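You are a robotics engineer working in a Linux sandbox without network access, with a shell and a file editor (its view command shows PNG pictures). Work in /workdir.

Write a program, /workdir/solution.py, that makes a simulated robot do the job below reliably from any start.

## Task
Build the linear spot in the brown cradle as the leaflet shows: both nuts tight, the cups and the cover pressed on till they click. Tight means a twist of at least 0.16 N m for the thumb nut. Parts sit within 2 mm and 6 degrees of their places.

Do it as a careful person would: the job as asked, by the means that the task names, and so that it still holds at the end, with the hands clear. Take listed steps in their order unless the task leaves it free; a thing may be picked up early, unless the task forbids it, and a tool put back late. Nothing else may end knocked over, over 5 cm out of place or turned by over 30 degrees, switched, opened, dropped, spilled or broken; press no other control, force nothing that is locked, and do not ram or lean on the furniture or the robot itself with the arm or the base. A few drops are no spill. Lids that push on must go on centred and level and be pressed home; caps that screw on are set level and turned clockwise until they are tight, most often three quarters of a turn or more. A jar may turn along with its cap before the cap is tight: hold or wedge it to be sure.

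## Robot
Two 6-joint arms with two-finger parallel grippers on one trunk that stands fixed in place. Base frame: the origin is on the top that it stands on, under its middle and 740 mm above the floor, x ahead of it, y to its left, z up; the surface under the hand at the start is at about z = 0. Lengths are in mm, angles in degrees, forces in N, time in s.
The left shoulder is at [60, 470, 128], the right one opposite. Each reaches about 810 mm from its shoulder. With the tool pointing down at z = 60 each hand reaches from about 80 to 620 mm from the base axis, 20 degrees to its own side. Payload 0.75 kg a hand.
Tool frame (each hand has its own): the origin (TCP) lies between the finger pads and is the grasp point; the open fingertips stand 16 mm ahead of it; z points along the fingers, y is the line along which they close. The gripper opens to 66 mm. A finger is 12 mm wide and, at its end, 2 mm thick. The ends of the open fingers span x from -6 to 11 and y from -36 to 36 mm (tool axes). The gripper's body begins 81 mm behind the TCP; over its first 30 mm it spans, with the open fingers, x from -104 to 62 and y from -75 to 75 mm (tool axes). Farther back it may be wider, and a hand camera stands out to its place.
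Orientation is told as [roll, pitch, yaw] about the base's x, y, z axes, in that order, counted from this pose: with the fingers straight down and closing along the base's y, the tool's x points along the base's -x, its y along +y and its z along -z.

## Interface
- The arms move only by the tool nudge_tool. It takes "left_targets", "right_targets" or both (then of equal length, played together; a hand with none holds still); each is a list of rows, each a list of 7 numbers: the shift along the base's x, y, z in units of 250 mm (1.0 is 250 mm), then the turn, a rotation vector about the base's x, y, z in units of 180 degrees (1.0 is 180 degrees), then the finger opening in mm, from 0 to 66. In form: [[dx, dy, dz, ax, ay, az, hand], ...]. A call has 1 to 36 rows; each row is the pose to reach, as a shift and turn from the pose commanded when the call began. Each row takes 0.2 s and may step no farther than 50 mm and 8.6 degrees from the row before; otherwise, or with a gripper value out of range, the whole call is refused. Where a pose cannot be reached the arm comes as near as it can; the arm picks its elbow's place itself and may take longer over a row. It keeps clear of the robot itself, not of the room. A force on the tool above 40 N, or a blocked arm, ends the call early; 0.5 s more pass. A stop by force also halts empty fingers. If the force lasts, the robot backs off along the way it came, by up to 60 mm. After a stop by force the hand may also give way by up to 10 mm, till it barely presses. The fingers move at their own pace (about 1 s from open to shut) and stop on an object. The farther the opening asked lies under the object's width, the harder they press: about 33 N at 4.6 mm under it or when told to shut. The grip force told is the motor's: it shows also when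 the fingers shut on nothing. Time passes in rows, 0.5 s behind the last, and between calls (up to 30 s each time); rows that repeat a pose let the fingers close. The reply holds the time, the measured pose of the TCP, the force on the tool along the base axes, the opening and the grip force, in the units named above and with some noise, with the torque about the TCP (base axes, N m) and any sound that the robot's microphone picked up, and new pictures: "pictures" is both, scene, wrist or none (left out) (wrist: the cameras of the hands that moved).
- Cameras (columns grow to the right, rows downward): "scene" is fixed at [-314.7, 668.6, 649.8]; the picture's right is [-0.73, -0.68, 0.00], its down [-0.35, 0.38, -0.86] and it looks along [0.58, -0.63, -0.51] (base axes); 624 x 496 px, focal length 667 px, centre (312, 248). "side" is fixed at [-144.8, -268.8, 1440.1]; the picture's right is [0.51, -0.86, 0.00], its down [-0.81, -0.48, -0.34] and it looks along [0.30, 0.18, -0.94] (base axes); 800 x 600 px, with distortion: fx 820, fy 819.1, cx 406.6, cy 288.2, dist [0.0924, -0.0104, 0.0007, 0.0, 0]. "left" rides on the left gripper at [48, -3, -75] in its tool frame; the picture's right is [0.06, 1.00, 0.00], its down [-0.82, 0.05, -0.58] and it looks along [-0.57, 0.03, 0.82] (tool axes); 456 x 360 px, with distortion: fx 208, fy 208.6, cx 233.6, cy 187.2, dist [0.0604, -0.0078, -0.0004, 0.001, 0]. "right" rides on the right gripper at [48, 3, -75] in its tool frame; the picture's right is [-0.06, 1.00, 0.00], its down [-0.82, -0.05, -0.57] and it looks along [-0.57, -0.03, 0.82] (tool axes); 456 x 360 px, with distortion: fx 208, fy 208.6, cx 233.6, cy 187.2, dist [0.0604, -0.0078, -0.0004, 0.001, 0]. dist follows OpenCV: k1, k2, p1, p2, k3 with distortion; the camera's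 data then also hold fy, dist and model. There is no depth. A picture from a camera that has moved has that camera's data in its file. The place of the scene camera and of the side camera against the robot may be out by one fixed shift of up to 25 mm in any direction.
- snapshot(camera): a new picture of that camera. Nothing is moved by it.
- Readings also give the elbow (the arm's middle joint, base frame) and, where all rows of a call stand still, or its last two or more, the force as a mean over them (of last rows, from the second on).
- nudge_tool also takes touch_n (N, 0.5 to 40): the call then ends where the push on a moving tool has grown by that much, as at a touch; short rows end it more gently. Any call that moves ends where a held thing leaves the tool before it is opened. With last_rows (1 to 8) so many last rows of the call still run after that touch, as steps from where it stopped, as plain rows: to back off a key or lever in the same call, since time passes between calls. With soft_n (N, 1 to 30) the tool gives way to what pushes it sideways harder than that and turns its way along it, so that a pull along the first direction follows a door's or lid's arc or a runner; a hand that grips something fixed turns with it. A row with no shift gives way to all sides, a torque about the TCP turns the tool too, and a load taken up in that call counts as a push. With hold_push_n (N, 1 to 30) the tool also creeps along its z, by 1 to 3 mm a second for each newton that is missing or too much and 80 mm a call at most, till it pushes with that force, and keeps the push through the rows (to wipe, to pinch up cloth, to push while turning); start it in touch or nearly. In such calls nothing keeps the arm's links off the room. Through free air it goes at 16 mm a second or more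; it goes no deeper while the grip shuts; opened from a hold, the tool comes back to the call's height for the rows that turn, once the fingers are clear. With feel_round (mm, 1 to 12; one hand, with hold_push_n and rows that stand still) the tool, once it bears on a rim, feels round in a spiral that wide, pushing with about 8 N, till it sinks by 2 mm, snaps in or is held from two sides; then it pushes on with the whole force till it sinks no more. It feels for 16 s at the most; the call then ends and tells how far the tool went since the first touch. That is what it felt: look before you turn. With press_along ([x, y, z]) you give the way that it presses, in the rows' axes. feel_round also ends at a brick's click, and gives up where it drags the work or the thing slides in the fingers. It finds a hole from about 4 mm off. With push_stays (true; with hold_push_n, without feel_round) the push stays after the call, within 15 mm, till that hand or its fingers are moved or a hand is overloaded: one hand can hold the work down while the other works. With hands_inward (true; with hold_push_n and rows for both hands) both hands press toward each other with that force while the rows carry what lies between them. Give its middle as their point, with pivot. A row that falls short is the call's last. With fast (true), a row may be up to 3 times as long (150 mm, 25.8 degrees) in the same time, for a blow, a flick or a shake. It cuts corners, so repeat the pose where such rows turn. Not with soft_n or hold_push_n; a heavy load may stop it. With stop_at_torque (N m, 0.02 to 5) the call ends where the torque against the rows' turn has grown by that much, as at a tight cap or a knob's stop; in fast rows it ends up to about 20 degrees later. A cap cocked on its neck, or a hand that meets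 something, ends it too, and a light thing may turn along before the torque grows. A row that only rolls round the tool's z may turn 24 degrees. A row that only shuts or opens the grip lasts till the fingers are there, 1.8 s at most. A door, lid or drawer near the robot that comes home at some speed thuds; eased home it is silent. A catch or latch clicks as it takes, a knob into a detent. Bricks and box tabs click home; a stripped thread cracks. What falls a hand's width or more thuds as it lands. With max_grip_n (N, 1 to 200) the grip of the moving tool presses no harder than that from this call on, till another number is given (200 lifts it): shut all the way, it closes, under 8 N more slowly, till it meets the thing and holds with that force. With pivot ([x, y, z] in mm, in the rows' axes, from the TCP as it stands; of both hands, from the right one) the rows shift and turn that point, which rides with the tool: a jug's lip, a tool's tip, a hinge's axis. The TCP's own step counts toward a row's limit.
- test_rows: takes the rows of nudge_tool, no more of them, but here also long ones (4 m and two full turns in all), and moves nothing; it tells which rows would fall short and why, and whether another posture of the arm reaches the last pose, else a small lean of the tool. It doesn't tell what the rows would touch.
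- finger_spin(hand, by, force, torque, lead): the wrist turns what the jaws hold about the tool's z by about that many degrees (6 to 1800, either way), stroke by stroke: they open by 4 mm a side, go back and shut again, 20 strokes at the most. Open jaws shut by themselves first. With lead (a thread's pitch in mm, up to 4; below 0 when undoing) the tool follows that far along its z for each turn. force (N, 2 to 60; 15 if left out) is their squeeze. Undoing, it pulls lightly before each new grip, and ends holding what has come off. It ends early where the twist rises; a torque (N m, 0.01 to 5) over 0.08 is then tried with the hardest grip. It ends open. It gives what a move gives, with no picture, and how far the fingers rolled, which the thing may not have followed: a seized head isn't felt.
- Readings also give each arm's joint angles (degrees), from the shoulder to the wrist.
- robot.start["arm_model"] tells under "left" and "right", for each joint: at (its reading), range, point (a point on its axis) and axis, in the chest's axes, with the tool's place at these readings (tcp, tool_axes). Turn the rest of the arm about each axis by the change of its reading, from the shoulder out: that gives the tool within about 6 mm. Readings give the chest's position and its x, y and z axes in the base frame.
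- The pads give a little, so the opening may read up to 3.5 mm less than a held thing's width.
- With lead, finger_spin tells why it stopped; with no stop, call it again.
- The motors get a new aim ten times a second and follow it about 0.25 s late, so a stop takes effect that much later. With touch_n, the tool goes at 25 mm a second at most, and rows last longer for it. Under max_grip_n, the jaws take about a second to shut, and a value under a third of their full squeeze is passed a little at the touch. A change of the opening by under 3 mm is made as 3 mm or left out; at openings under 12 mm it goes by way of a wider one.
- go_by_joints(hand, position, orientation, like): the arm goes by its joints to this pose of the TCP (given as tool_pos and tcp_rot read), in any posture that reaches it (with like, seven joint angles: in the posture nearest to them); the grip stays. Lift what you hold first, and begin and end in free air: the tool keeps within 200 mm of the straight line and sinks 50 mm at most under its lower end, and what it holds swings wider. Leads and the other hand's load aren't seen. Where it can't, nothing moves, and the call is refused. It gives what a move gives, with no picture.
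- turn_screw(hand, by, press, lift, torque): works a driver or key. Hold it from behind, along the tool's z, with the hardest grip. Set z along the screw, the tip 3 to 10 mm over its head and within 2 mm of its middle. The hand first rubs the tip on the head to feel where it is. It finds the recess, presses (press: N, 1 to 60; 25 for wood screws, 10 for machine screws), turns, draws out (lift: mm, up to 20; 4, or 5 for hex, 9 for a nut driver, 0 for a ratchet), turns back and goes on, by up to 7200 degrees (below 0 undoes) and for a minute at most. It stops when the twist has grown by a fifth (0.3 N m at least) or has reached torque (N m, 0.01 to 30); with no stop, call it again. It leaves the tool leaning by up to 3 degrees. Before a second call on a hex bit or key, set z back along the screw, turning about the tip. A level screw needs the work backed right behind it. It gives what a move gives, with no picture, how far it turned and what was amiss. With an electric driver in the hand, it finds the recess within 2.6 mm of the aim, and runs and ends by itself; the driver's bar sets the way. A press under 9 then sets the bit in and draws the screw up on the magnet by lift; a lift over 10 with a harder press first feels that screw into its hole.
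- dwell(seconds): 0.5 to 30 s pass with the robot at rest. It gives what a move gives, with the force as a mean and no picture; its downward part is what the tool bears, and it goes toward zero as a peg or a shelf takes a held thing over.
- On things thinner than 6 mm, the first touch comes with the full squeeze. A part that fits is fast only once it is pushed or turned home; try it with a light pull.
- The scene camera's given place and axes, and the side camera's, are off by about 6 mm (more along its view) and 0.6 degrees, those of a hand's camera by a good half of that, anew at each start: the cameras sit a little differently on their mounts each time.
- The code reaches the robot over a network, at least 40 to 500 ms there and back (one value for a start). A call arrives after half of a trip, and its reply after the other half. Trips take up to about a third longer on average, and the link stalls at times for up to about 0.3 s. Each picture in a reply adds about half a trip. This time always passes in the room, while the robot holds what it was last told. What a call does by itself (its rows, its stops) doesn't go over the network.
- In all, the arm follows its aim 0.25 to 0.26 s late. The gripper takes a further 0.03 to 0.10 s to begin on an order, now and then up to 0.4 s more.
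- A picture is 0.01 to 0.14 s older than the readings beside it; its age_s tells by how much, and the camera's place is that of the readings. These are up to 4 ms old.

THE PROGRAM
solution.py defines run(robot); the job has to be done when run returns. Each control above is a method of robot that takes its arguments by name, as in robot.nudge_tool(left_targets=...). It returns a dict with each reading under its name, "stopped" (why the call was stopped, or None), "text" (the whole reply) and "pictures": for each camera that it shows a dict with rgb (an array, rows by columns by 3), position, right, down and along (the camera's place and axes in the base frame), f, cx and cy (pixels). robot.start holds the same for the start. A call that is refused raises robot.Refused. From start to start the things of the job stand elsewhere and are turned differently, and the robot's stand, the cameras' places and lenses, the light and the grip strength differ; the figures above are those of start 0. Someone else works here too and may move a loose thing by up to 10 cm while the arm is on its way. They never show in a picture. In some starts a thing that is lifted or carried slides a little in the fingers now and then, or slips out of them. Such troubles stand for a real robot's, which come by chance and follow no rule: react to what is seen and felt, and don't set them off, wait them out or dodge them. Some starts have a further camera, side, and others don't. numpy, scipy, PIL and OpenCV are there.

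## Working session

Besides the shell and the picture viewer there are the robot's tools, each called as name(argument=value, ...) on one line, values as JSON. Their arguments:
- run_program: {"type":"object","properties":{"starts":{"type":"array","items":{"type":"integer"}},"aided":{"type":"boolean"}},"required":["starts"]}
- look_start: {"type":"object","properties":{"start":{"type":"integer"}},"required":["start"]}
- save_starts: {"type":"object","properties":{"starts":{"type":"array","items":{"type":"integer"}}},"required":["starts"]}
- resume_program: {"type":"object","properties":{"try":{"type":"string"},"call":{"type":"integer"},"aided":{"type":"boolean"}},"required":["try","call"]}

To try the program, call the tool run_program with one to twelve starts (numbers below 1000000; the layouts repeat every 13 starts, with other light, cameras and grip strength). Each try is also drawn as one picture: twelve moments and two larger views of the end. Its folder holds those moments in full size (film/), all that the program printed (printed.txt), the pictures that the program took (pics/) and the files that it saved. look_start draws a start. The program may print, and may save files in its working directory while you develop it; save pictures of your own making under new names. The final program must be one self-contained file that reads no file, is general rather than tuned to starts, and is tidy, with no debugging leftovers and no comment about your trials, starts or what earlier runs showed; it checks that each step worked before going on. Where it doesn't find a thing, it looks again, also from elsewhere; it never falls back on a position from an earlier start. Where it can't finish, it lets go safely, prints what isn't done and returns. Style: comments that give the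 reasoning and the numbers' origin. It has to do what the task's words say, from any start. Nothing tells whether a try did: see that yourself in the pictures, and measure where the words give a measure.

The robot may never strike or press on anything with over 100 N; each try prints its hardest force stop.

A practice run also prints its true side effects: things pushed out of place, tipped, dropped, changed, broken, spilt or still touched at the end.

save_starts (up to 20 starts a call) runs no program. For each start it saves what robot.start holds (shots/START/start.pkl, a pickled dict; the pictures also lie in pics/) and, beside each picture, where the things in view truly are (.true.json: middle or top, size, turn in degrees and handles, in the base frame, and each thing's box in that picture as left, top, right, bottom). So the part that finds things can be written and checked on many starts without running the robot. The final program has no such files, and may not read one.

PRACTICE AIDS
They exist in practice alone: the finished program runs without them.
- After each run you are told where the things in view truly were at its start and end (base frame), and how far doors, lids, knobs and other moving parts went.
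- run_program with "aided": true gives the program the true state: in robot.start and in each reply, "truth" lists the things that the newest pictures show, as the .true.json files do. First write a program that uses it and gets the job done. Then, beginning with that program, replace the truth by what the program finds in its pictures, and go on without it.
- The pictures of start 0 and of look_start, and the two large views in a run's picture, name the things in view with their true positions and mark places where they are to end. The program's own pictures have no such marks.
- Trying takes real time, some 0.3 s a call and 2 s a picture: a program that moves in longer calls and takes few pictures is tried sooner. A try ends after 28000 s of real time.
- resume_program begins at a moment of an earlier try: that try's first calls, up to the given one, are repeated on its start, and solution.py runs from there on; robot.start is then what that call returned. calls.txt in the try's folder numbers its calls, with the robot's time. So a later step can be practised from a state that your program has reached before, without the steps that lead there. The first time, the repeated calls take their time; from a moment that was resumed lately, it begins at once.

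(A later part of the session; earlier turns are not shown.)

View /workdir/dev/v/a.png

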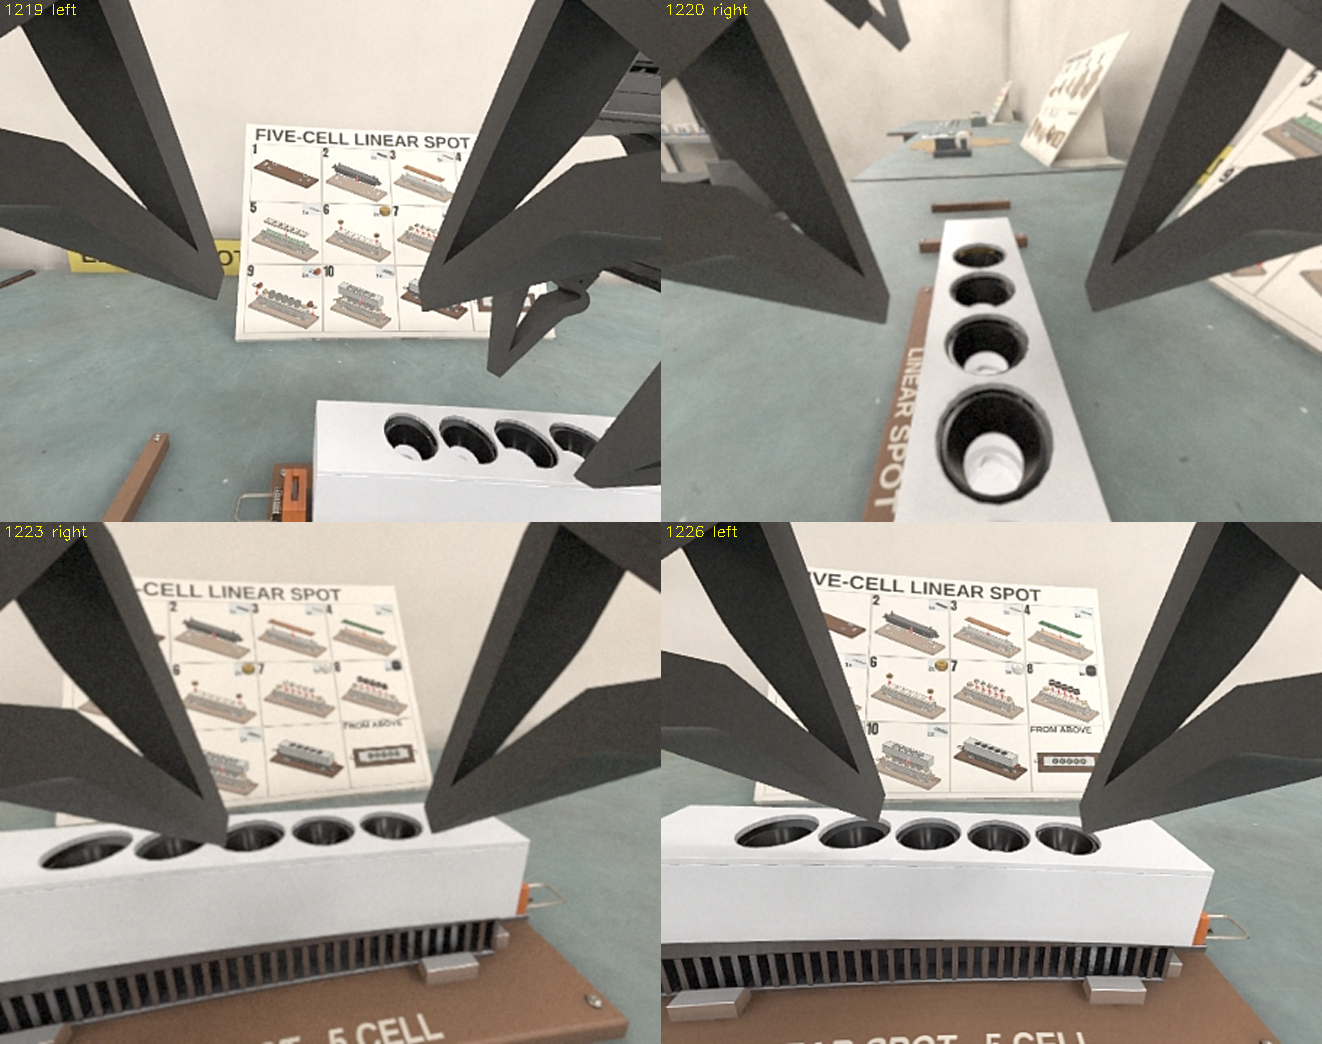

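```bash
cd /workdir/dev; wc -l src/*; cat mk.sh; cat y1.py; cat y2.py; cat h0.py
```

```text
    94 src/a_geom.py
   314 src/b_vision.py
   153 src/c_arm.py
   165 src/d_parts.py
    72 src/e_calib.py
   303 src/f_motion.py
   139 src/g_find.py
   234 src/h_plan.py
   683 src/i_job.py
  2157 total
#!/bin/bash
cd /workdir/dev; cat src/[a-z]_*.py > sol.py; [ -n "$1" ] && cat h0.py $1 > ../solution.py; python -m pyflakes sol.py 2>/dev/null; true
def run(robot):
  R=Rec(robot);job=Job(R);drive(R,job,True)
def run(robot):
  R,job=restore(robot,'053_start59','nutside');job.link.reply=robot.start
  full={'nut':'thumb nut','lens':'cell lens','cup':'glare cup'}
  def truth(kind,near):
    r=R.snapshot(camera='scene');job.link.call('nudge_tool',left_targets=[[0]*6+[job.arms[0].opening]],pictures='none')
    T=[t for t in r.get('truth',[]) if t['name']==full[kind]]
    print('TRUTH',sorted(((t['centre'],t['size'],t.get('foot_top_z')) for t in T),key=lambda a:math.dist(a[0][:2],near[:2]))[:1])
  def gallery(thing,tag):
    place=carry(thing.pose,(0,0,SIZES[thing.kind][2]/2));n=R.n
    for slant in(1.2,):job.look_round(place,125,slant)
    print('GALLERY',thing.kind,tag,n,R.n,place)
    R.keep(thing.kind+tag,job)
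  def flip(thing):
    tr=job.room.righting(thing,80) or job.room.righting(thing,60)
    print('RIGHTING',R.n,tr.arm.side,round(tr.cost,1),tr.source[:3,3],tr.goal[:3,3],round(math.degrees(math.acos(-(tr.source@tr.grasp)[2,2]))),round(math.degrees(math.acos(tr.goal[2,2]))))
    job.take(thing,tr);job.set_down(tr.arm,tr.goal);job.search(thing.kind)
    new=job.room.loose[-1];truth(thing.kind,new.pose[:3,3]);return new
  try:
    for kind in('nut','lens','cup'):
      try:
        thing=min((t for t in job.room.loose if t.kind==kind),key=lambda t:abs(math.dist(t.pose[:2,3],(60,470*np.sign(t.pose[1,3])))-330)-1000*t.has_fallen)
        if not thing.has_fallen:
          job.examine(thing);gallery(thing,'up')
          thing.pose=shift(*thing.pose[:2,3])@rolled(kind,180)
          thing=flip(thing);gallery(thing,'side')
        if abs(thing.pose[2,2])<.3:
          h=SIZES[kind][2]/2;c=carry(thing.pose,(0,0,h));thing.pose=shift(c)@turn('z',math.pi)@shift(-c)@thing.pose
          thing=flip(thing);gallery(thing,'down')
        for k in range(3):
          if thing.has_fallen:thing=flip(thing);R.keep(kind+str(k),job)
      except Trouble as t:
        print('TROUBLE',R.n,t);job.recover()
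      except Exception: print(traceback.format_exc());job.recover()
  except Exception: print(traceback.format_exc())
  finally:R.save()
import sys; sys.path.insert(0,'/workdir/dev')
import importlib, shutil, os, time
shutil.copy('/workdir/dev/sol.py','sol.py');sys.path.insert(0,os.getcwd())
from sol import *
from rec import *
real=sys.stdout;sys.stdout = open('out.txt', 'w', buffering=1)
def drive(R,job,fresh,last='cover',limit=3):
  advance=Job.advance;t0=time.time();fails={}
  class Enough(Exception):pass
  def adv(self,kind):
    R.tag=kind;R.keep(str(R.n),job)
    try:advance(self,kind)
    except Trouble:
      fails[kind]=fails.get(kind,0)+1
      if fails[kind]>limit:print(traceback.format_exc());raise Enough()
      raise
    finally:print('   real',round(time.time()-t0),'cpu',round(time.process_time()))
  Job.advance=adv
  try:
    if fresh:job.survey()
    for kind in STEPS:
      if not job.is_done(kind):job.finish(kind)
      if kind==last:break
    R.keep('end',job)
    for arm in job.arms:job.park(arm)
  except Exception: print(traceback.format_exc())
  finally:
    R.save();print('built',len(job.room.built),'troubles',fails,'t',round(job.link.reply['t']),'real',round(time.time()-t0),file=real)
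```

```bash
cd /workdir/dev; cat src/i_job.py | sed -n 1,420p
```

```text
# --------------------------------------------------------------------------------------
# The job.
# --------------------------------------------------------------------------------------
# In the leaflet's order. `places` run along the cradle. The rest are heights of the underside: when
# seated; at the gates, where the part meets something that it has to pass; and where it is let go.
Step = collections.namedtuple('Step', 'places seat gates let_go')
STEPS = {'sink': Step((0,), 10.0, (18.0,), 8.5), 'bar': Step((0,), 40.0, (64.0,), 39.0),
         'strip': Step((0,), 44.0, (64.0,), 43.0), 'carrier': Step((0,), 45.6, (64.0,), 44.6),
         'nut': Step(STUDS, 53.6, (64.0,), 56.6), 'lens': Step(CELLS, 47.6, (53.6,), 48.6),
         'cup': Step(CELLS, 53.6, (62.6,), 62.8), 'clip': Step(TABS, 25.0, (39.5,), 25.0),
         'cover': Step((0,), 36.3, (68.0, 54.0, 40.0), 36.0)}
PRESSED = ('cup', 'cover')           # they stand 1.5 mm proud till they snap
LOADS = {'sink': 3.0, 'bar': 2.0, 'carrier': 0.4, 'cover': 0.6}         # N, from the arm's sag
HOVER = 6.0
TIGHT = 0.16 + 0.065                # N m: the task's figure, and the wrist's friction as a free nut shows it
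# Radius about the shoulder, tilt and azimuths whose pictures cover an arm's half of the table.
SURVEY = ((175, -22, (20, -20, -60, -100)), (260, 0, (-85, -35, 15)),
          (390, 0, (5, -35, -75)), (470, 15, (-65, -35, -5)))
SWINGS = (0, 12, -12)                                       # degrees by which a repeated sweep is turned
CAMERA_DOUBT = spread(0.4, 0.12)                            # what calibration leaves
STACK_DOUBT = spread((0.8, 0.8, 0.05), (0.02, 0.02, 0.3))   # the play in the cradle


def note(*words):
    print(*words)


def gap_of(a, b):
    twist = to_twist(inverse(b) @ a)
    return np.r_[twist[:3], twist[3:] / DEG]


def levelled(pose, height):
    return lying(*pose[:2, 3], yaw_of(pose), height)


def at_rest(pose):
    """A shadow can make a flat part seem 3 degrees askew, which would keep one finger off the table.
    What seems nearly level is level; a part that lies half on the rails slopes by 3.5 degrees or more."""
    if abs(pose[2, 0]) > 1.5 * DEG or pose[2, 2] < math.cos(5 * DEG):
        return pose
    return levelled(pose, pose[2, 3] * (pose[2, 3] > 3))


class Job:
    def __init__(self, robot):
        self.link = Link(robot)
        self.arms = [Arm(self.link, side) for side in ('left', 'right')]
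        self.arms[0].other, self.arms[1].other = self.arms[::-1]
        self.room = Room(self.arms)
        self.source = None              # where the part in hand was taken from
        self.first_hold = None          # and how it lay in the fingers then
        self.last_seen = {}             # kind: where a part went missing
        self.searches = 0

    @property
    def cradle(self):
        return self.room.fixed[0].pose

    # ---- Moving about ----
    @staticmethod
    def parking(arm):
        return arm.from_polar([0, 250, 190, 0, 0, 0])

    def travel(self, arm, goal, opening=None):
        if arm.lost:
            arm.rise()
        arm.follow(self.room.route(arm, goal, opening or arm.opening), opening)

    def park(self, arm):
        if np.linalg.norm(arm.tool[:3, 3] - self.parking(arm)[:3, 3]) > 20:
            self.travel(arm, self.parking(arm))

    # ---- Looking ----
    def sweep(self, arm, swing):
        """At 200 mm the hand passes over everything, the leaflet included."""
        pictures = []
        for radius, tilt, azimuths in SURVEY:
            for azimuth in (np.array(azimuths) + swing) * DEG * arm.sign:
                place = arm.shoulder[:2] + radius * np.array([math.cos(azimuth), math.sin(azimuth)])
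                self.travel(arm, hand_pose((*place, 200), azimuth, tilt * DEG), 66)
                pictures.append(arm.look())
        self.park(arm)
        return pictures

    def study_cradle(self, arm, seed):
        """Pictures of the cradle with the wrist bent many ways, which tells its joints' errors apart."""
        random, poses, solids = np.random.default_rng(seed), [], self.room.solids()
        for _ in range(3000):
            tool = hand_pose((0, 0, 0), -arm.sign * random.uniform(-50, 170) * DEG,
                             random.uniform(-10, 35) * DEG, random.uniform(-20, 20) * DEG)
            target = carry(self.cradle, (arm.sign * np.sign(self.cradle[1, 0]) * random.uniform(0, 100), 15, PLATE_TOP))
            tool[:3, 3] = target - carry(tool @ arm.mount, unit((0, -0.35, 1)) * random.uniform(160, 240))
            # Uncalibrated, the hand may be 25 mm off, and the tallest part has 54.
            if (len(poses) < 10 and tool[2, 3] > 95 and arm.strain(tool, 6) < math.inf
                    and self.room.clearance(solids, [tool], hand_balls(66))[0] > 50):
                poses.append(tool)
        pictures = []
        for tool in sorted(poses, key=lambda pose: arm.polar(pose)[5]):
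            self.travel(arm, tool)
            pictures.append(arm.look())
        self.park(arm)
        return pictures

    def without_leaflet(self, pictures):
        """Its white and its drawings would pass for parts."""
        board = [(0, y, z) for y in np.linspace(-211, 211, 30) for z in np.linspace(0, 298, 20)]
        for picture in pictures:
            picture.mask(carry(inverse(picture.pose) @ self.room.fixed[1].pose, board), 3)
        return pictures

    def take_stock(self, pictures, missing=None):
        """The distinct kinds go first and rule out their places for the others."""
        top, self.room.loose = TopView(self.without_leaflet(pictures)), []
        for kind in ('strip', 'bar', 'cover', 'carrier', 'sink', 'nut', 'clip', 'cup', 'lens'):
            if self.goals(kind):
                self.room.loose += top.parts(kind, len(self.goals(kind)), self.room.solids(), kind == missing)
        note('stock', [(thing.kind, round(thing.score, 2), *map(round, thing.pose[:3, 3])) for thing in self.room.loose], len(self.room.loose))

    def find_cradle(self):
        """Finds it and calibrates both arms on it, if need be anew from other places. Gives the
        pictures. A sound calibration finds nine in ten of its edges."""
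        for attempt, swing in enumerate(SWINGS):
            pictures = []
            for arm in self.arms:
                arm.errors[:] = 0
                own = self.sweep(arm, swing)
                arm.table_colour = np.median([np.median(picture.rgb[picture.clear], 0) for picture in own], 0)
                pictures += own
            top = TopView(pictures)
            for pose in top.cradles():
                self.room.fixed = [Thing('cradle', pose), Thing('leaflet', top.leaflet())]
                for index, arm in enumerate(self.arms):
                    pictures += self.study_cradle(arm, 2 * attempt + index)
                if calibrate(self.arms, pictures, self.room.fixed[0]) > 0.8:
                    return pictures
        self.room.fixed = []
        raise Trouble('the cradle is not to be seen')

    def survey(self):
        for arm in self.arms:
            arm.reset(self.parking(arm))
        pictures = self.find_cradle()
        cradle, leaflet = self.room.fixed
        leaflet.pose = Fit(views_of(pictures, leaflet.pose, 20), leaflet.shape, TopView(pictures).leaflet(),
                           spread(5, 2), (7, 4, 2)).pose
        rails = Thing('rails', cradle.pose)
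        self.room.fixed.append(rails)
        self.take_stock(pictures)
        # The parts that lie flat on the table spread the calibration over all of it.
        sightings = [(picture, cradle, cradle.shape) for picture in pictures]
        for thing in self.room.loose:
            if thing.kind not in ('bar', 'strip', 'sink') and abs(thing.pose[2, 3]) < 6:
                thing.pose = levelled(thing.pose, 0.0)
                sightings += [(picture, thing, thing.shape) for picture, _ in views_of(pictures, thing.pose)]
        adjust(self.arms, sightings, (4, 2.5, 1.5, 1.5))
        note('calibration', cradle.pose[:2, 3], yaw_of(cradle.pose) / DEG)
        rails.pose = cradle.pose
        for thing in self.room.loose:
            thing.pose = Fit(views_of(pictures, thing.pose), thing.shape, thing.pose, spread(2, 1), (3, 1.5, 1.5)).pose

    def lose(self, thing):
        self.room.loose.remove(thing)
        self.last_seen[thing.kind] = thing.pose[:3, 3] * (1, 1, 0)

    def look_round(self, place, distance, slant):
        """Pictures of a place from three sides, by the nearer arm."""
        arm, pictures = min(self.arms, key=lambda arm: np.linalg.norm(arm.shoulder - place)), []
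        self.park(arm.other)
        inward = lying(0, 0, math.atan2(*(arm.shoulder - place)[1::-1]))
        for way in ((slant, -slant, 1), (0.6 * slant, 0, 1), (slant, slant, 1)):
            tool = self.room.viewpoint(arm, place, [carry(inward, way)], distance, seed=self.searches)
            if tool is not None:
                self.travel(arm, tool, 66)
                pictures.append(arm.look())
        return self.without_leaflet(pictures)

    def examine(self, thing):
        """Which way up a round part lies shows only from near by, and with its height taken as known.
        Tells whether the part is there."""
        if thing.kind not in ROUND:
            return True
        x, y, z = carry(thing.pose, (0, 0, SIZES[thing.kind][2] / 2))
        place = shift(x, y, min(LANDINGS, key=lambda level: abs(z - 10.5 - level)))
        pictures = self.look_round(place[:3, 3] + 7 * UP, 140, 0.8)
        seen = likeliest(pictures, thing.kind, place @ lies_of(thing.kind), spread((2, 2, 0.4), (1, 1, 10)),
                         self.room.solids(thing))
        note('  examined', self.link.robot.n, round(seen.score, 2), seen.pose[:3, 3], 'axis', seen.pose[:3, 2], 'was', thing.pose[:3, 2])
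        if seen.score > 0.62:
            thing.pose = seen.pose
        return seen.score > 0.62

    def search(self, kind):
        """Looks for a part round where it went missing; else over the whole table."""
        self.searches += 1
        if kind in self.last_seen:
            place = self.last_seen.pop(kind)
            top = TopView(self.look_round(place, 240, 0.5), place[:2] - 190, place[:2] + 190)
            for thing in top.parts(kind, 1, self.room.solids(), True):
                note('  found', self.link.robot.n, round(thing.score, 2), thing.pose[:3, 3], thing.pose[:3, 2], 'near', place)
                self.room.loose.append(thing)
                if self.examine(thing):
                    return
        for arm in self.arms:
            self.park(arm)
        swing = SWINGS[self.searches % 3]
        self.take_stock([picture for arm in self.arms for picture in self.sweep(arm, swing)], kind)
        found = [thing for thing in self.room.loose if thing.kind == kind]
        if not found:
            raise Trouble('no %s is to be seen' % kind)
        for thing in found:
            self.examine(thing)

    def aligned(self, views, things, near, doubt):
        """The rigid motion that brings some things to where the views show them."""
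        frame = shift(near)
        shape = Shape().join(gather(things, 1.0), inverse(frame))
        cover = gather([thing for thing in self.room.things() if thing not in things])
        fit = Fit(views, shape, frame, doubt, (1.5 + 3 * doubt[0, 0] ** 0.5, 1.5, 1.5), cover)
        note('    aligned', [thing.kind for thing in things][:1], gap_of(fit.pose, frame), round(fit.score, 2), round(fit.count))
        return fit.pose @ inverse(frame)

    def steadied(self, picture, near, on_stack=True):
        """A view whose camera pose is corrected by where it shows the cradle and what is built on it."""
        camera = picture.pose
        for things, doubt in ((self.room.fixed[:1], CAMERA_DOUBT), (self.room.built * on_stack, STACK_DOUBT)):
            if things:
                camera = inverse(self.aligned([(picture, camera)], things, near, doubt)) @ camera
        return picture, camera

    def follow_stack(self, pictures, near):
        """The assembly can slide in the cradle, and the carrier on the studs."""
        views = [self.steadied(picture, near, False) for picture in pictures]
        upper = [thing for thing in self.room.built if thing.kind in ('carrier', 'lens', 'cup')]
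        for things, doubt in ((self.room.built, 2 * STACK_DOUBT), (upper, STACK_DOUBT / 4)):
            if things:
                motion = self.aligned(views, things, near, doubt)
                for thing in things:
                    thing.pose = levelled(motion @ thing.pose, thing.pose[2, 3])

    # ---- Taking ----
    def take(self, thing, transfer):
        arm, width = transfer.arm, span(thing.kind, inverse(transfer.grasp))
        thing.pose = at_rest(transfer.source)
        self.park(arm.other)
        self.travel(arm, shift(0, 0, APPROACH) @ thing.pose @ transfer.grasp, min(66, width + 30))
        self.refit(thing, arm.look(), spread((1.5, 1.5, 0.5), (0.5, 0.5, 2)))
        arm.grip(width + 2 * transfer.gap)
        arm.go(shift(0, 0, 6) @ thing.pose @ transfer.grasp, step=10)
        self.refit(thing, arm.look(), spread((0.7, 0.7, 0.4), (0.4, 0.4, 1)))
        tool = thing.pose @ transfer.grasp
        arm.settle(tool, TIP, 1.0, 2 * DEG)
        # The fingertips ride over the thinnest parts unless they are pressed onto the table.
        on_table = thing.kind in ('bar', 'strip') and thing.pose[2, 3] < 5
        short = arm.lower(tool, TIP, -1.5 * on_table, 2.0)
        arm.relax(9.0 * on_table)
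        note('  at grasp', gap_of(arm.tool, tool))
        if short > 4 or abs(arm.grip(0) - width + 1.0) > 3.2:
            self.lose(thing)
            raise Trouble('the fingers did not close on the ' + thing.kind)
        if on_table:
            arm.relax()
        arm.held, arm.hold, arm.load = thing, inverse(arm.tool) @ thing.pose, LOADS.get(thing.kind, 0.1)
        self.source = thing.pose
        self.in_hand(arm, spread((0.5, 2, 0.5), (1, 0.5, 2)), lifted=False)
        self.first_hold = arm.hold
        arm.rise()
        self.in_hand(arm, spread(0.7, 1))

    def refit(self, thing, picture, doubt):
        along = turn('z', yaw_of(thing.pose))
        guesses = [shift(carry(along, (x, y, 0))) @ thing.pose for x in (0, -4, 4) for y in (0, -4, 4)]
        fit = best_fit([(picture, picture.pose)], thing.shape, guesses, within(thing.pose, doubt),
                       gather(self.room.things(thing)))
        note('  refit', thing.kind, gap_of(fit.pose, thing.pose), round(fit.score, 2), round(fit.count))
        if fit.score < 0.48:
            self.lose(thing)
            raise Trouble('the %s is not where it was' % thing.kind)
        thing.pose = fit.pose

    def in_hand(self, arm, doubt, lifted=True):
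        """Finds the part in the fingers. Once lifted it can slide along the pads, and a long one
        can turn between them."""
        picture = arm.look()
        pitches = (0, -4, 4, -9, 9, -15, 15) if is_long(arm.held.kind) else (0,)
        slips = sorted(itertools.product((0, -5, 5), (0, 4, 8), pitches), key=np.linalg.norm) if lifted else [(0, 0, 0)]
        guesses = [shift(x, 0, z + 12) @ turn('y', pitch * DEG) @ shift(0, 0, -12) @ arm.hold for x, z, pitch in slips]
        fit = best_fit([(picture, arm.camera_on_tool())], arm.held.shape, guesses, within(arm.hold, doubt),
                       good=0.7, lead=0.15)
        note('  in hand', gap_of(fit.pose, arm.hold), round(fit.score, 2), round(fit.count), arm.width)
        if fit.score < 0.4 or not arm.holds():
            raise Trouble('the %s has slipped' % arm.held.kind)
        arm.hold, arm.held.pose = fit.pose, picture.tool @ fit.pose

    # ---- Setting on ----
    def watch(self, arm, goal, height):
        """The own camera sees little beside a long part, and judges its pitch poorly. So the other
        one comes to where it sees the part's end from the side and from above."""
        watcher, across = arm.other, self.cradle[:3, 1]
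        end = 95 * is_long(arm.held.kind) * np.sign(goal[1, 0]) * watcher.sign
        target = carry(levelled(goal, height), (end, 0, SIZES[arm.held.kind][2] / 2))
        others = np.vstack([self.room.balls_of(arm) + (0, 0, z, 0) for z in (goal[2, 3] - height, 0, APPROACH)])
        tool = self.room.viewpoint(watcher, target, (across + UP, -across + UP), 135, others)
        if tool is None:
            return [arm]
        self.travel(watcher, tool, 66)
        return [watcher, arm]

    def measure(self, arm, goal, doubt, lookers):
        """Finds the held part against the assembly, and so how the hand in effect holds it."""
        thing, pictures = arm.held, [looker.look() for looker in lookers]
        thing.pose = pictures[-1].tool @ arm.hold
        views = [self.steadied(picture, goal[:3, 3]) for picture in pictures]
        guesses = [thing.pose @ shift(x) for x in ((0, -4, 4, -8, 8) if is_long(thing.kind) else (0,))]
        guesses.append(pictures[-1].tool @ self.first_hold)
        fit = best_fit(views, thing.shape, guesses, doubt, gather(self.room.things(thing)))
        note('  measured', gap_of(fit.pose, thing.pose), round(fit.score, 2), 'off', gap_of(fit.pose, goal))
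        if fit.score < 0.55:
            return self.in_hand(arm, spread(1, 1.5))
        thing.pose, arm.hold = fit.pose, inverse(pictures[-1].tool) @ fit.pose

    def line_up(self, arm, gate, lookers):
        """Leaves the part hovering so that the shoulder lowers it straight through a gate, and
        tells whether it is within the 2 mm that the tapers take up."""
        twist = (0.25 if is_long(arm.held.kind) else 1.5) * DEG
        arm.go(shift(0, 0, HOVER) @ gate @ inverse(arm.hold), step=6)
        for doubt, near in ((spread((2.5, 1, 1), 1), 0.9), (spread(0.4, 0.4), 0.45)):
            self.measure(arm, gate, doubt, lookers)
            off = arm.settle(gate @ inverse(arm.hold), arm.hold[:3, 3], near, twist)
            note('  settled', self.link.robot.n, arm.offset(gate @ inverse(arm.hold), arm.hold[:3, 3])[0] / (1, 1, DEG))
        return off < 2.0

    def lower_part(self, arm, place, height, force=4.0, sway=SWAY):
        """Lowers the held part toward a height, steering it down to a place. Gives the height reached."""
        reached = arm.lower(place @ inverse(arm.hold), arm.hold[:3, 3], height - place[2, 3], force, sway)
        note('  lowered to', height, self.link.robot.n, gap_of(arm.tool @ arm.hold, place), self.link.reply[arm.side + '_wrist_force'])
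        return reached + place[2, 3]

    def thread(self, arm, goal, lookers):
        """Takes the held part through its gates and down. Tells whether it got there."""
        step = STEPS[arm.held.kind]
        for height in step.gates:
            gate, below = levelled(goal, height), max(height - 5, step.let_go)
            if not self.line_up(arm, gate, lookers):
                return False
            # The cover's last gate is too near its seat to be told from it.
            passed = below + 3 if height > step.seat + 5 else math.inf
            if all(self.lower_part(arm, gate, below, 4.0, sway) > passed for sway in (SWAY, 2 * SWAY)):
                return False
        if below > step.let_go:
            self.lower_part(arm, goal, step.let_go, 2.0 if arm.held.kind == 'clip' else 4.0)
        x, y, z = (arm.tool @ arm.hold - goal)[:3, 3]
        return math.hypot(x, y) < 4 and z < max(10, step.let_go - step.seat + 4)

    def insert(self, arm, goal):
        """Gives the arms whose cameras see the part at its place."""
        top = STEPS[arm.held.kind].gates[0]
        above = levelled(goal, top + HOVER + 12)
        self.travel(arm, above @ inverse(arm.hold))
        lookers = [arm]
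        for attempt in range(3):
            self.in_hand(arm, spread(1, 1.5))
            slid = np.linalg.norm(arm.hold[:3, 3] - self.first_hold[:3, 3]) > 1.3
            if len(lookers) == 1 and (is_long(arm.held.kind) or slid or attempt):
                lookers = self.watch(arm, goal, top + HOVER)
            if self.thread(arm, goal, lookers):
                return lookers
            arm.rise(above[2, 3] - (arm.tool @ arm.hold)[2, 3])
        raise Trouble('the %s does not go on' % arm.held.kind)

    def release(self, arm):
        thing = arm.held
        thing.pose, arm.held, arm.load = arm.tool @ arm.hold, None, 0.0
        arm.relax()
        arm.grip(span(thing.kind, arm.hold) + 7)
        if abs(arm.tool[2, 1]) > 0.5:
            # The hand leans sideways, with one finger under the part.
            arm.go(arm.tool @ shift(0, 0, -25), step=5)
        arm.rise()

    def set_down(self, arm, spot):
        thing = arm.held
        self.travel(arm, shift(0, 0, 15) @ spot @ inverse(arm.hold))
        self.in_hand(arm, spread(1, 1.5))
        arm.go(shift(0, 0, 4) @ spot @ inverse(arm.hold), step=5)
        self.lower_part(arm, spot, spot[2, 3] - 1.5, 2.0, 0.0)
        self.release(arm)
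        thing.pose = shift(np.r_[thing.pose[:2, 3] - spot[:2, 3], 0]) @ spot
        if spot[2, 2] < 0.99:
            self.lose(thing)            # it was let go leaning, and has dropped onto a face

    # ---- Making fast ----
    def regrip(self, arm, seat, roll):
        """Takes a nut anew, with the wrist rolled back and the fingertips 6 mm over the nut's seat."""
        arm.grip(SIZES['nut'][1] + 9)
        if arm.lost:
            arm.rise()
        tool = hand_pose(carry(seat, (0, 0, 6 + TIP[2])), 0.0)
        tool = tool @ turn('z', roll - arm.angles_for(tool)[5])
        arm.roll(roll, 22 * DEG)
        x, y, z = (arm.tool - tool)[:3, 3]
        if abs(z) > 3.0:
            arm.go(shift(0, 0, max(4.0, z - 15)) @ tool, step=8)
        if abs(z) > 3.0 or math.hypot(x, y) > 2.0:
            arm.settle(tool, np.zeros(3), 1.0, 5 * DEG)
            arm.lower(tool, np.zeros(3))
            arm.relax()
        note('   regrip', self.link.robot.n, arm.tool[:3, 3] - tool[:3, 3])
        if abs(arm.grip(0) - SIZES['nut'][1]) > 3:
            raise Trouble('the nut is not between the fingers')

    def tighten(self, arm, seat):
        """Turns on in steps of 3 degrees, and gives the highest torque. The pads slip at a reading of
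        0.25 to 0.35 N m and would then walk off the nut, so it is taken anew instead."""
        best = 0.0
        for roll in np.array([0, -30, 20, -50]) * DEG:
            self.regrip(arm, seat, roll)
            torques = []
```

```bash
cd /workdir/dev; cat src/i_job.py | sed -n 420,700p
```

```text
            torques = []
            while len(torques) < 8 and max(torques, default=0) < 0.3:
                torques.append(arm.roll(roll + 3 * DEG * (len(torques) + 1), 1.5 * DEG))
            note('   torques', torques)
            arm.relax()
            best = max(best, *torques)
            if not TIGHT < best < 0.28:
                break
        return best

    def screw_down(self, arm, seat):
        """About six turns of 1 mm, in strokes of 240 degrees."""
        for _ in range(18):
            try:
                arm.roll(120 * DEG, 7.5 * DEG, stop_at_torque=0.1)
                note('   stroke', self.link.reply[arm.side + '_wrist_torque'][2], arm.tool[:3, 3] - seat[:3, 3])
            except Trouble:
                if self.tighten(arm, seat) > TIGHT:
                    arm.grip(SIZES['nut'][1] + 9)
                    return arm.rise()
            else:
                arm.relax()
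                self.regrip(arm, seat, -120 * DEG)
        raise Trouble('the nut does not get tight')

    def upright_over(self, top, headings):
        """A leaning hand would bear on one side only: the arm and pose that stand best on a place."""
        options = [(arm.strain(shift(0, 0, APPROACH) @ tool, 2) + tilt, arm, tool)
                   for arm in self.arms for heading in headings for tilt in (3, 7, 11, 15)
                   for tool in [hand_pose(top, heading, tilt * DEG) @ shift(-TIP)]]
        return min(options, key=lambda option: option[0])[1:]

    def press(self, thing):
        """Both fingertips press till it snaps: on the cover beside its middle hole, and in a cup
        as a wedge, which centres itself 6 mm deep where fingertips on the rim would tip it."""
        goal = self.place_of(thing)
        if thing.kind == 'cup':
            top, opening, depths, turns = (0, 0, 21), 11, (3, 10), np.arange(0, 360, 15)
        else:
            top, opening, depths, turns = (16, 0, 39.2), 28, (-2.5, 3), np.array([0, 180])
        arm, tool = self.upright_over(carry(goal, top), yaw_of(goal) + turns * DEG)
        self.park(arm.other)
        self.travel(arm, shift(0, 0, APPROACH) @ tool, 66)
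        picture, camera = self.steadied(arm.look(), goal[:3, 3])
        seen = Fit([(picture, camera)], thing.shape, thing.pose, spread((1, 1, 0.2), 0.2),
                   cover=gather(self.room.things(thing))).pose
        note('  now at', gap_of(seen, thing.pose))
        tool = picture.pose @ inverse(camera) @ shift(np.r_[seen[:2, 3] - goal[:2, 3], 0]) @ tool
        arm.go(shift(0, 0, 7) @ tool, opening, step=6)
        arm.settle(tool, TIP, 0.5, 5 * DEG)
        snaps = self.link.snaps
        with contextlib.suppress(Trouble):
            depth = -arm.lower(tool, TIP, -9, 3.0)
            note('  touch', arm.side, depth, gap_of(arm.tool, tool), arm.width, math.degrees(math.acos(-tool[2, 2])))
            if depths[0] < depth < depths[1]:
                arm.push(TIP)
        # Also after a stop the wedge is drawn together, or it would take the cup along.
        arm.grip(opening - 4)
        arm.rise()
        if self.link.snaps == snaps:
            self.check_seat(thing, [arm], 1.5)
            raise Trouble('the %s did not click' % thing.kind)
        return arm

    def inspections(self, thing, goal, lookers):
        """Pictures of a place, first from where the hands are, then from the side by each arm."""
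        for looker in lookers:
            looker.grip(66)
        yield [looker.look() for looker in lookers]
        across, middle = self.cradle[:3, 1], carry(goal, (0, 0, SIZES[thing.kind][2] / 2))
        for arm in (lookers[-1], lookers[-1].other):
            self.park(arm.other)
            tool = self.room.viewpoint(arm, middle, (UP + across, UP - across), 170 if is_long(thing.kind) else 135)
            if tool is not None:
                self.travel(arm, tool, 66)
                yield [arm.look()]

    def check_seat(self, thing, lookers, proud=0.0):
        """Finds a part at its place, or up to so many mm over it. Heights are judged poorly from
        above, so only after the views from the side does it count as loose again."""
        goal, fits = self.place_of(thing), []
        tilts, slides = ((0, -2, 2, -5, 5), (0, -4, 4)) if is_long(thing.kind) else ((0,), (0,))
        guesses = [goal @ shift(x, 0, z) @ turn('y', tilt * DEG) for z in (0, 4, 8) for tilt in tilts for x in slides]
        ends = [(end * SIZES[thing.kind][0] / 2, 0, 0) for end in (-1, 0, 1)]
        thing.pose = goal
        for pictures in self.inspections(thing, goal, lookers):
            views = [self.steadied(picture, goal[:3, 3]) for picture in pictures]
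            fit = best_fit(views, thing.shape, guesses, spread(1.5, 1.5), gather(self.room.things(thing)))
            off = carry(inverse(goal) @ fit.pose, ends)
            note('  seat', thing.kind, self.link.robot.n, gap_of(fit.pose, goal), round(fit.score, 2), round(fit.count))
            if fit.score > 0.5 and np.hypot(*off[1, :2]) < 3.0 and off[:, 2].max() < 3.0 + proud:
                thing.pose = levelled(fit.pose, goal[2, 3] + min(proud, 1.5))
                return pictures
            fits.append(fit)
        fit = max(fits, key=lambda fit: fit.score)
        thing.pose = fit.pose
        self.room.set_on.remove(thing)
        self.room.loose.append(thing)
        if fit.score < 0.6:
            self.lose(thing)
        raise Trouble('the %s is not seated' % thing.kind)

    def accept(self, thing, lookers):
        pictures = self.check_seat(thing, lookers)
        self.room.set_on.remove(thing)
        self.room.built.append(thing)
        self.follow_stack(pictures, thing.pose[:3, 3])
        note('  sink at', gap_of(self.room.built[0].pose, self.cradle)[[0, 1, 5]])

    # ---- The order of work ----
    def places(self, kind):
        step, base = STEPS[kind], self.cradle
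        for thing in self.room.built:
            if thing.kind == 'sink' or (thing.kind == 'carrier' and kind in ('lens', 'cup')):
                base = thing.pose
        return [levelled(base, step.seat) @ lying(x, 0, math.pi * (x < 0)) for x in step.places]

    def place_of(self, thing):
        return min(self.places(thing.kind), key=lambda place: math.dist(place[:2, 3], thing.pose[:2, 3]))

    def goals(self, kind):
        """The places that are still free for a kind of part."""
        taken = [thing.pose[:2, 3] for thing in self.room.built + self.room.set_on if thing.kind == kind]
        return [goal for goal in self.places(kind) if all(math.dist(goal[:2, 3], place) > 12 for place in taken)]

    def is_done(self, kind):
        return sum(thing.kind == kind for thing in self.room.built) == len(STEPS[kind].places)

    def choose(self, kind):
        """Pairs the loose parts with the free places so that few need a second hand. A part that
        lies on the assembly goes first."""
        things, goals = [thing for thing in self.room.loose if thing.kind == kind], self.goals(kind)
        for thing in things:
            if thing.has_fallen:
                transfer = (kind in ROUND and self.room.righting(thing, 80)) or self.room.righting(thing, 60)
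                if transfer is None:
                    self.lose(thing)
                    raise Trouble('neither arm can set the %s upright' % kind)
                return thing, transfer, False
        things = [thing for thing in things if thing.pose[2, 3] > 20] or things
        rise = STEPS[kind].gates[0] - STEPS[kind].seat + HOVER + 12
        table = self.room.transfers(things, goals, rise)
        costs = np.array([[min(transfer.cost, 40) if transfer else 50 for transfer in row] for row in table])
        row, column = min(zip(*linear_sum_assignment(costs)), key=lambda pair: costs[pair])
        # At a cost of 10 the arm is stretched out or leans far; two easy transfers are safer.
        detour = self.room.detour(things[row], goals[column], rise) if costs[row, column] > 10 else None
        if detour and detour.cost + 6 < costs[row, column]:
            return things[row], detour, False
        if table[row][column] is None:
            self.lose(things[row])
            raise Trouble('neither arm can bring the %s to its place' % kind)
        return things[row], table[row][column], True

    def bring(self, kind):
        """Sets one part on its place, or brings it within the other arm's reach."""
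        if not any(thing.kind == kind for thing in self.room.loose):
            self.search(kind)
        thing, transfer, direct = self.choose(kind)
        arm = transfer.arm
        note(kind.upper(), self.link.robot.n, round(self.link.reply['t']), arm.side, direct, round(transfer.cost, 1), thing.pose[:3, 3], transfer.goal[:3, 3], 'tilt', round(math.degrees(math.acos(-transfer.grasp[2, 2]))), transfer.gap)
        self.room.failed.append(transfer.source @ transfer.grasp)
        self.take(thing, transfer)
        self.room.failed.pop()
        if not direct:
            return self.set_down(arm, transfer.goal)
        lookers = self.insert(arm, transfer.goal)
        self.room.loose.remove(thing)
        self.room.set_on.append(thing)
        if kind == 'nut':
            thing.pose, arm.held, arm.load = transfer.goal, None, 0.0
            self.screw_down(arm, transfer.goal)
        else:
            self.release(arm)
        if kind in PRESSED:
            self.follow_stack(self.check_seat(thing, lookers, 1.5), thing.pose[:3, 3])
        else:
            self.accept(thing, lookers)

    def fasten(self, thing):
        """Presses a part home, or takes up one whose fitting was broken off."""
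        goal = self.place_of(thing)
        arm = min(self.arms, key=lambda arm: math.dist(arm.shoulder, goal[:3, 3]))
        if thing.kind in PRESSED:
            arm = self.press(thing)
        elif thing.kind == 'nut':
            self.check_seat(thing, [arm], 7.0)
            self.park(arm.other)
            self.travel(arm, hand_pose(carry(goal, (0, 0, 40 + TIP[2])), arm.polar(goal)[0]), 66)
            self.regrip(arm, goal, -120 * DEG)
            self.screw_down(arm, goal)
        self.accept(thing, [arm])

    def advance(self, kind):
        """All cups are set on before the first is pressed: a jolt could throw a bare lens out of its cell."""
        if self.goals(kind):
            self.bring(kind)
        else:
            self.fasten(self.room.set_on[0])

    def put_back(self, arm):
        """A part that is still held goes to where it lay, or to a free place if that was on the assembly."""
        arm.rise()
        self.set_down(arm, self.source if self.source[2, 3] < 20 else self.room.free_spots(arm.held)[0])

    def put_down(self, arm):
        """However it lies in the fingers, lowers it till it meets the table at the nearest free place."""
        spot = self.room.free_spots(arm.held, arm.tool[:3, 3])[0]
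        tool = shift(spot[:3, 3] - (arm.tool @ arm.hold)[:3, 3]) @ arm.tool
        self.travel(arm, shift(0, 0, 20) @ tool)
        self.bring_down(arm)

    @staticmethod
    def bring_down(arm):
        arm.lower(shift(0, 0, -(arm.tool @ arm.hold)[2, 3]) @ arm.tool, TIP, -3, 3.0, 0.0)
        arm.relax()

    def recover(self):
        """Leaves both hands empty and clear of the work. Nothing is let go in the air."""
        for arm in self.arms:
            for rid_of in (self.put_back, self.put_down, self.bring_down):
                if arm.held is not None and arm.holds():
                    with contextlib.suppress(Trouble):
                        rid_of(arm)
                        break
            if arm.held is not None:
                arm.held.pose = arm.tool @ arm.hold
                self.lose(arm.held)
                arm.held, arm.load = None, 0.0
            if arm.tool[2, 3] < 110:
                with contextlib.suppress(Trouble):
                    arm.grip(arm.width + 8)
                    arm.rise()

    def build(self):
        self.survey()
        for kind in STEPS:
            self.finish(kind)

    def finish(self, kind):
        """Each part may need a second hand, a press and a second try, and a few more turns are spare."""
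        reason = None
        for _ in range(4 * len(STEPS[kind].places) + 6):
            try:
                self.advance(kind)
            except Trouble as trouble:
                note('TROUBLE', self.link.robot.n, trouble)
                reason = trouble
                self.recover()
            if self.is_done(kind):
                return
        raise Trouble('the %s could not be fitted (%s)' % (kind, reason))


def run(robot):
    job = Job(robot)
    try:
        job.build()
        print('The spot is built.')
    except Trouble as trouble:
        missing = [kind for kind in STEPS if not job.is_done(kind)]
        print('Stopped: %s. Not done: %s.' % (trouble, ', '.join(missing)))
    for arm in job.arms:
        with contextlib.suppress(Trouble):
            job.park(arm)
```

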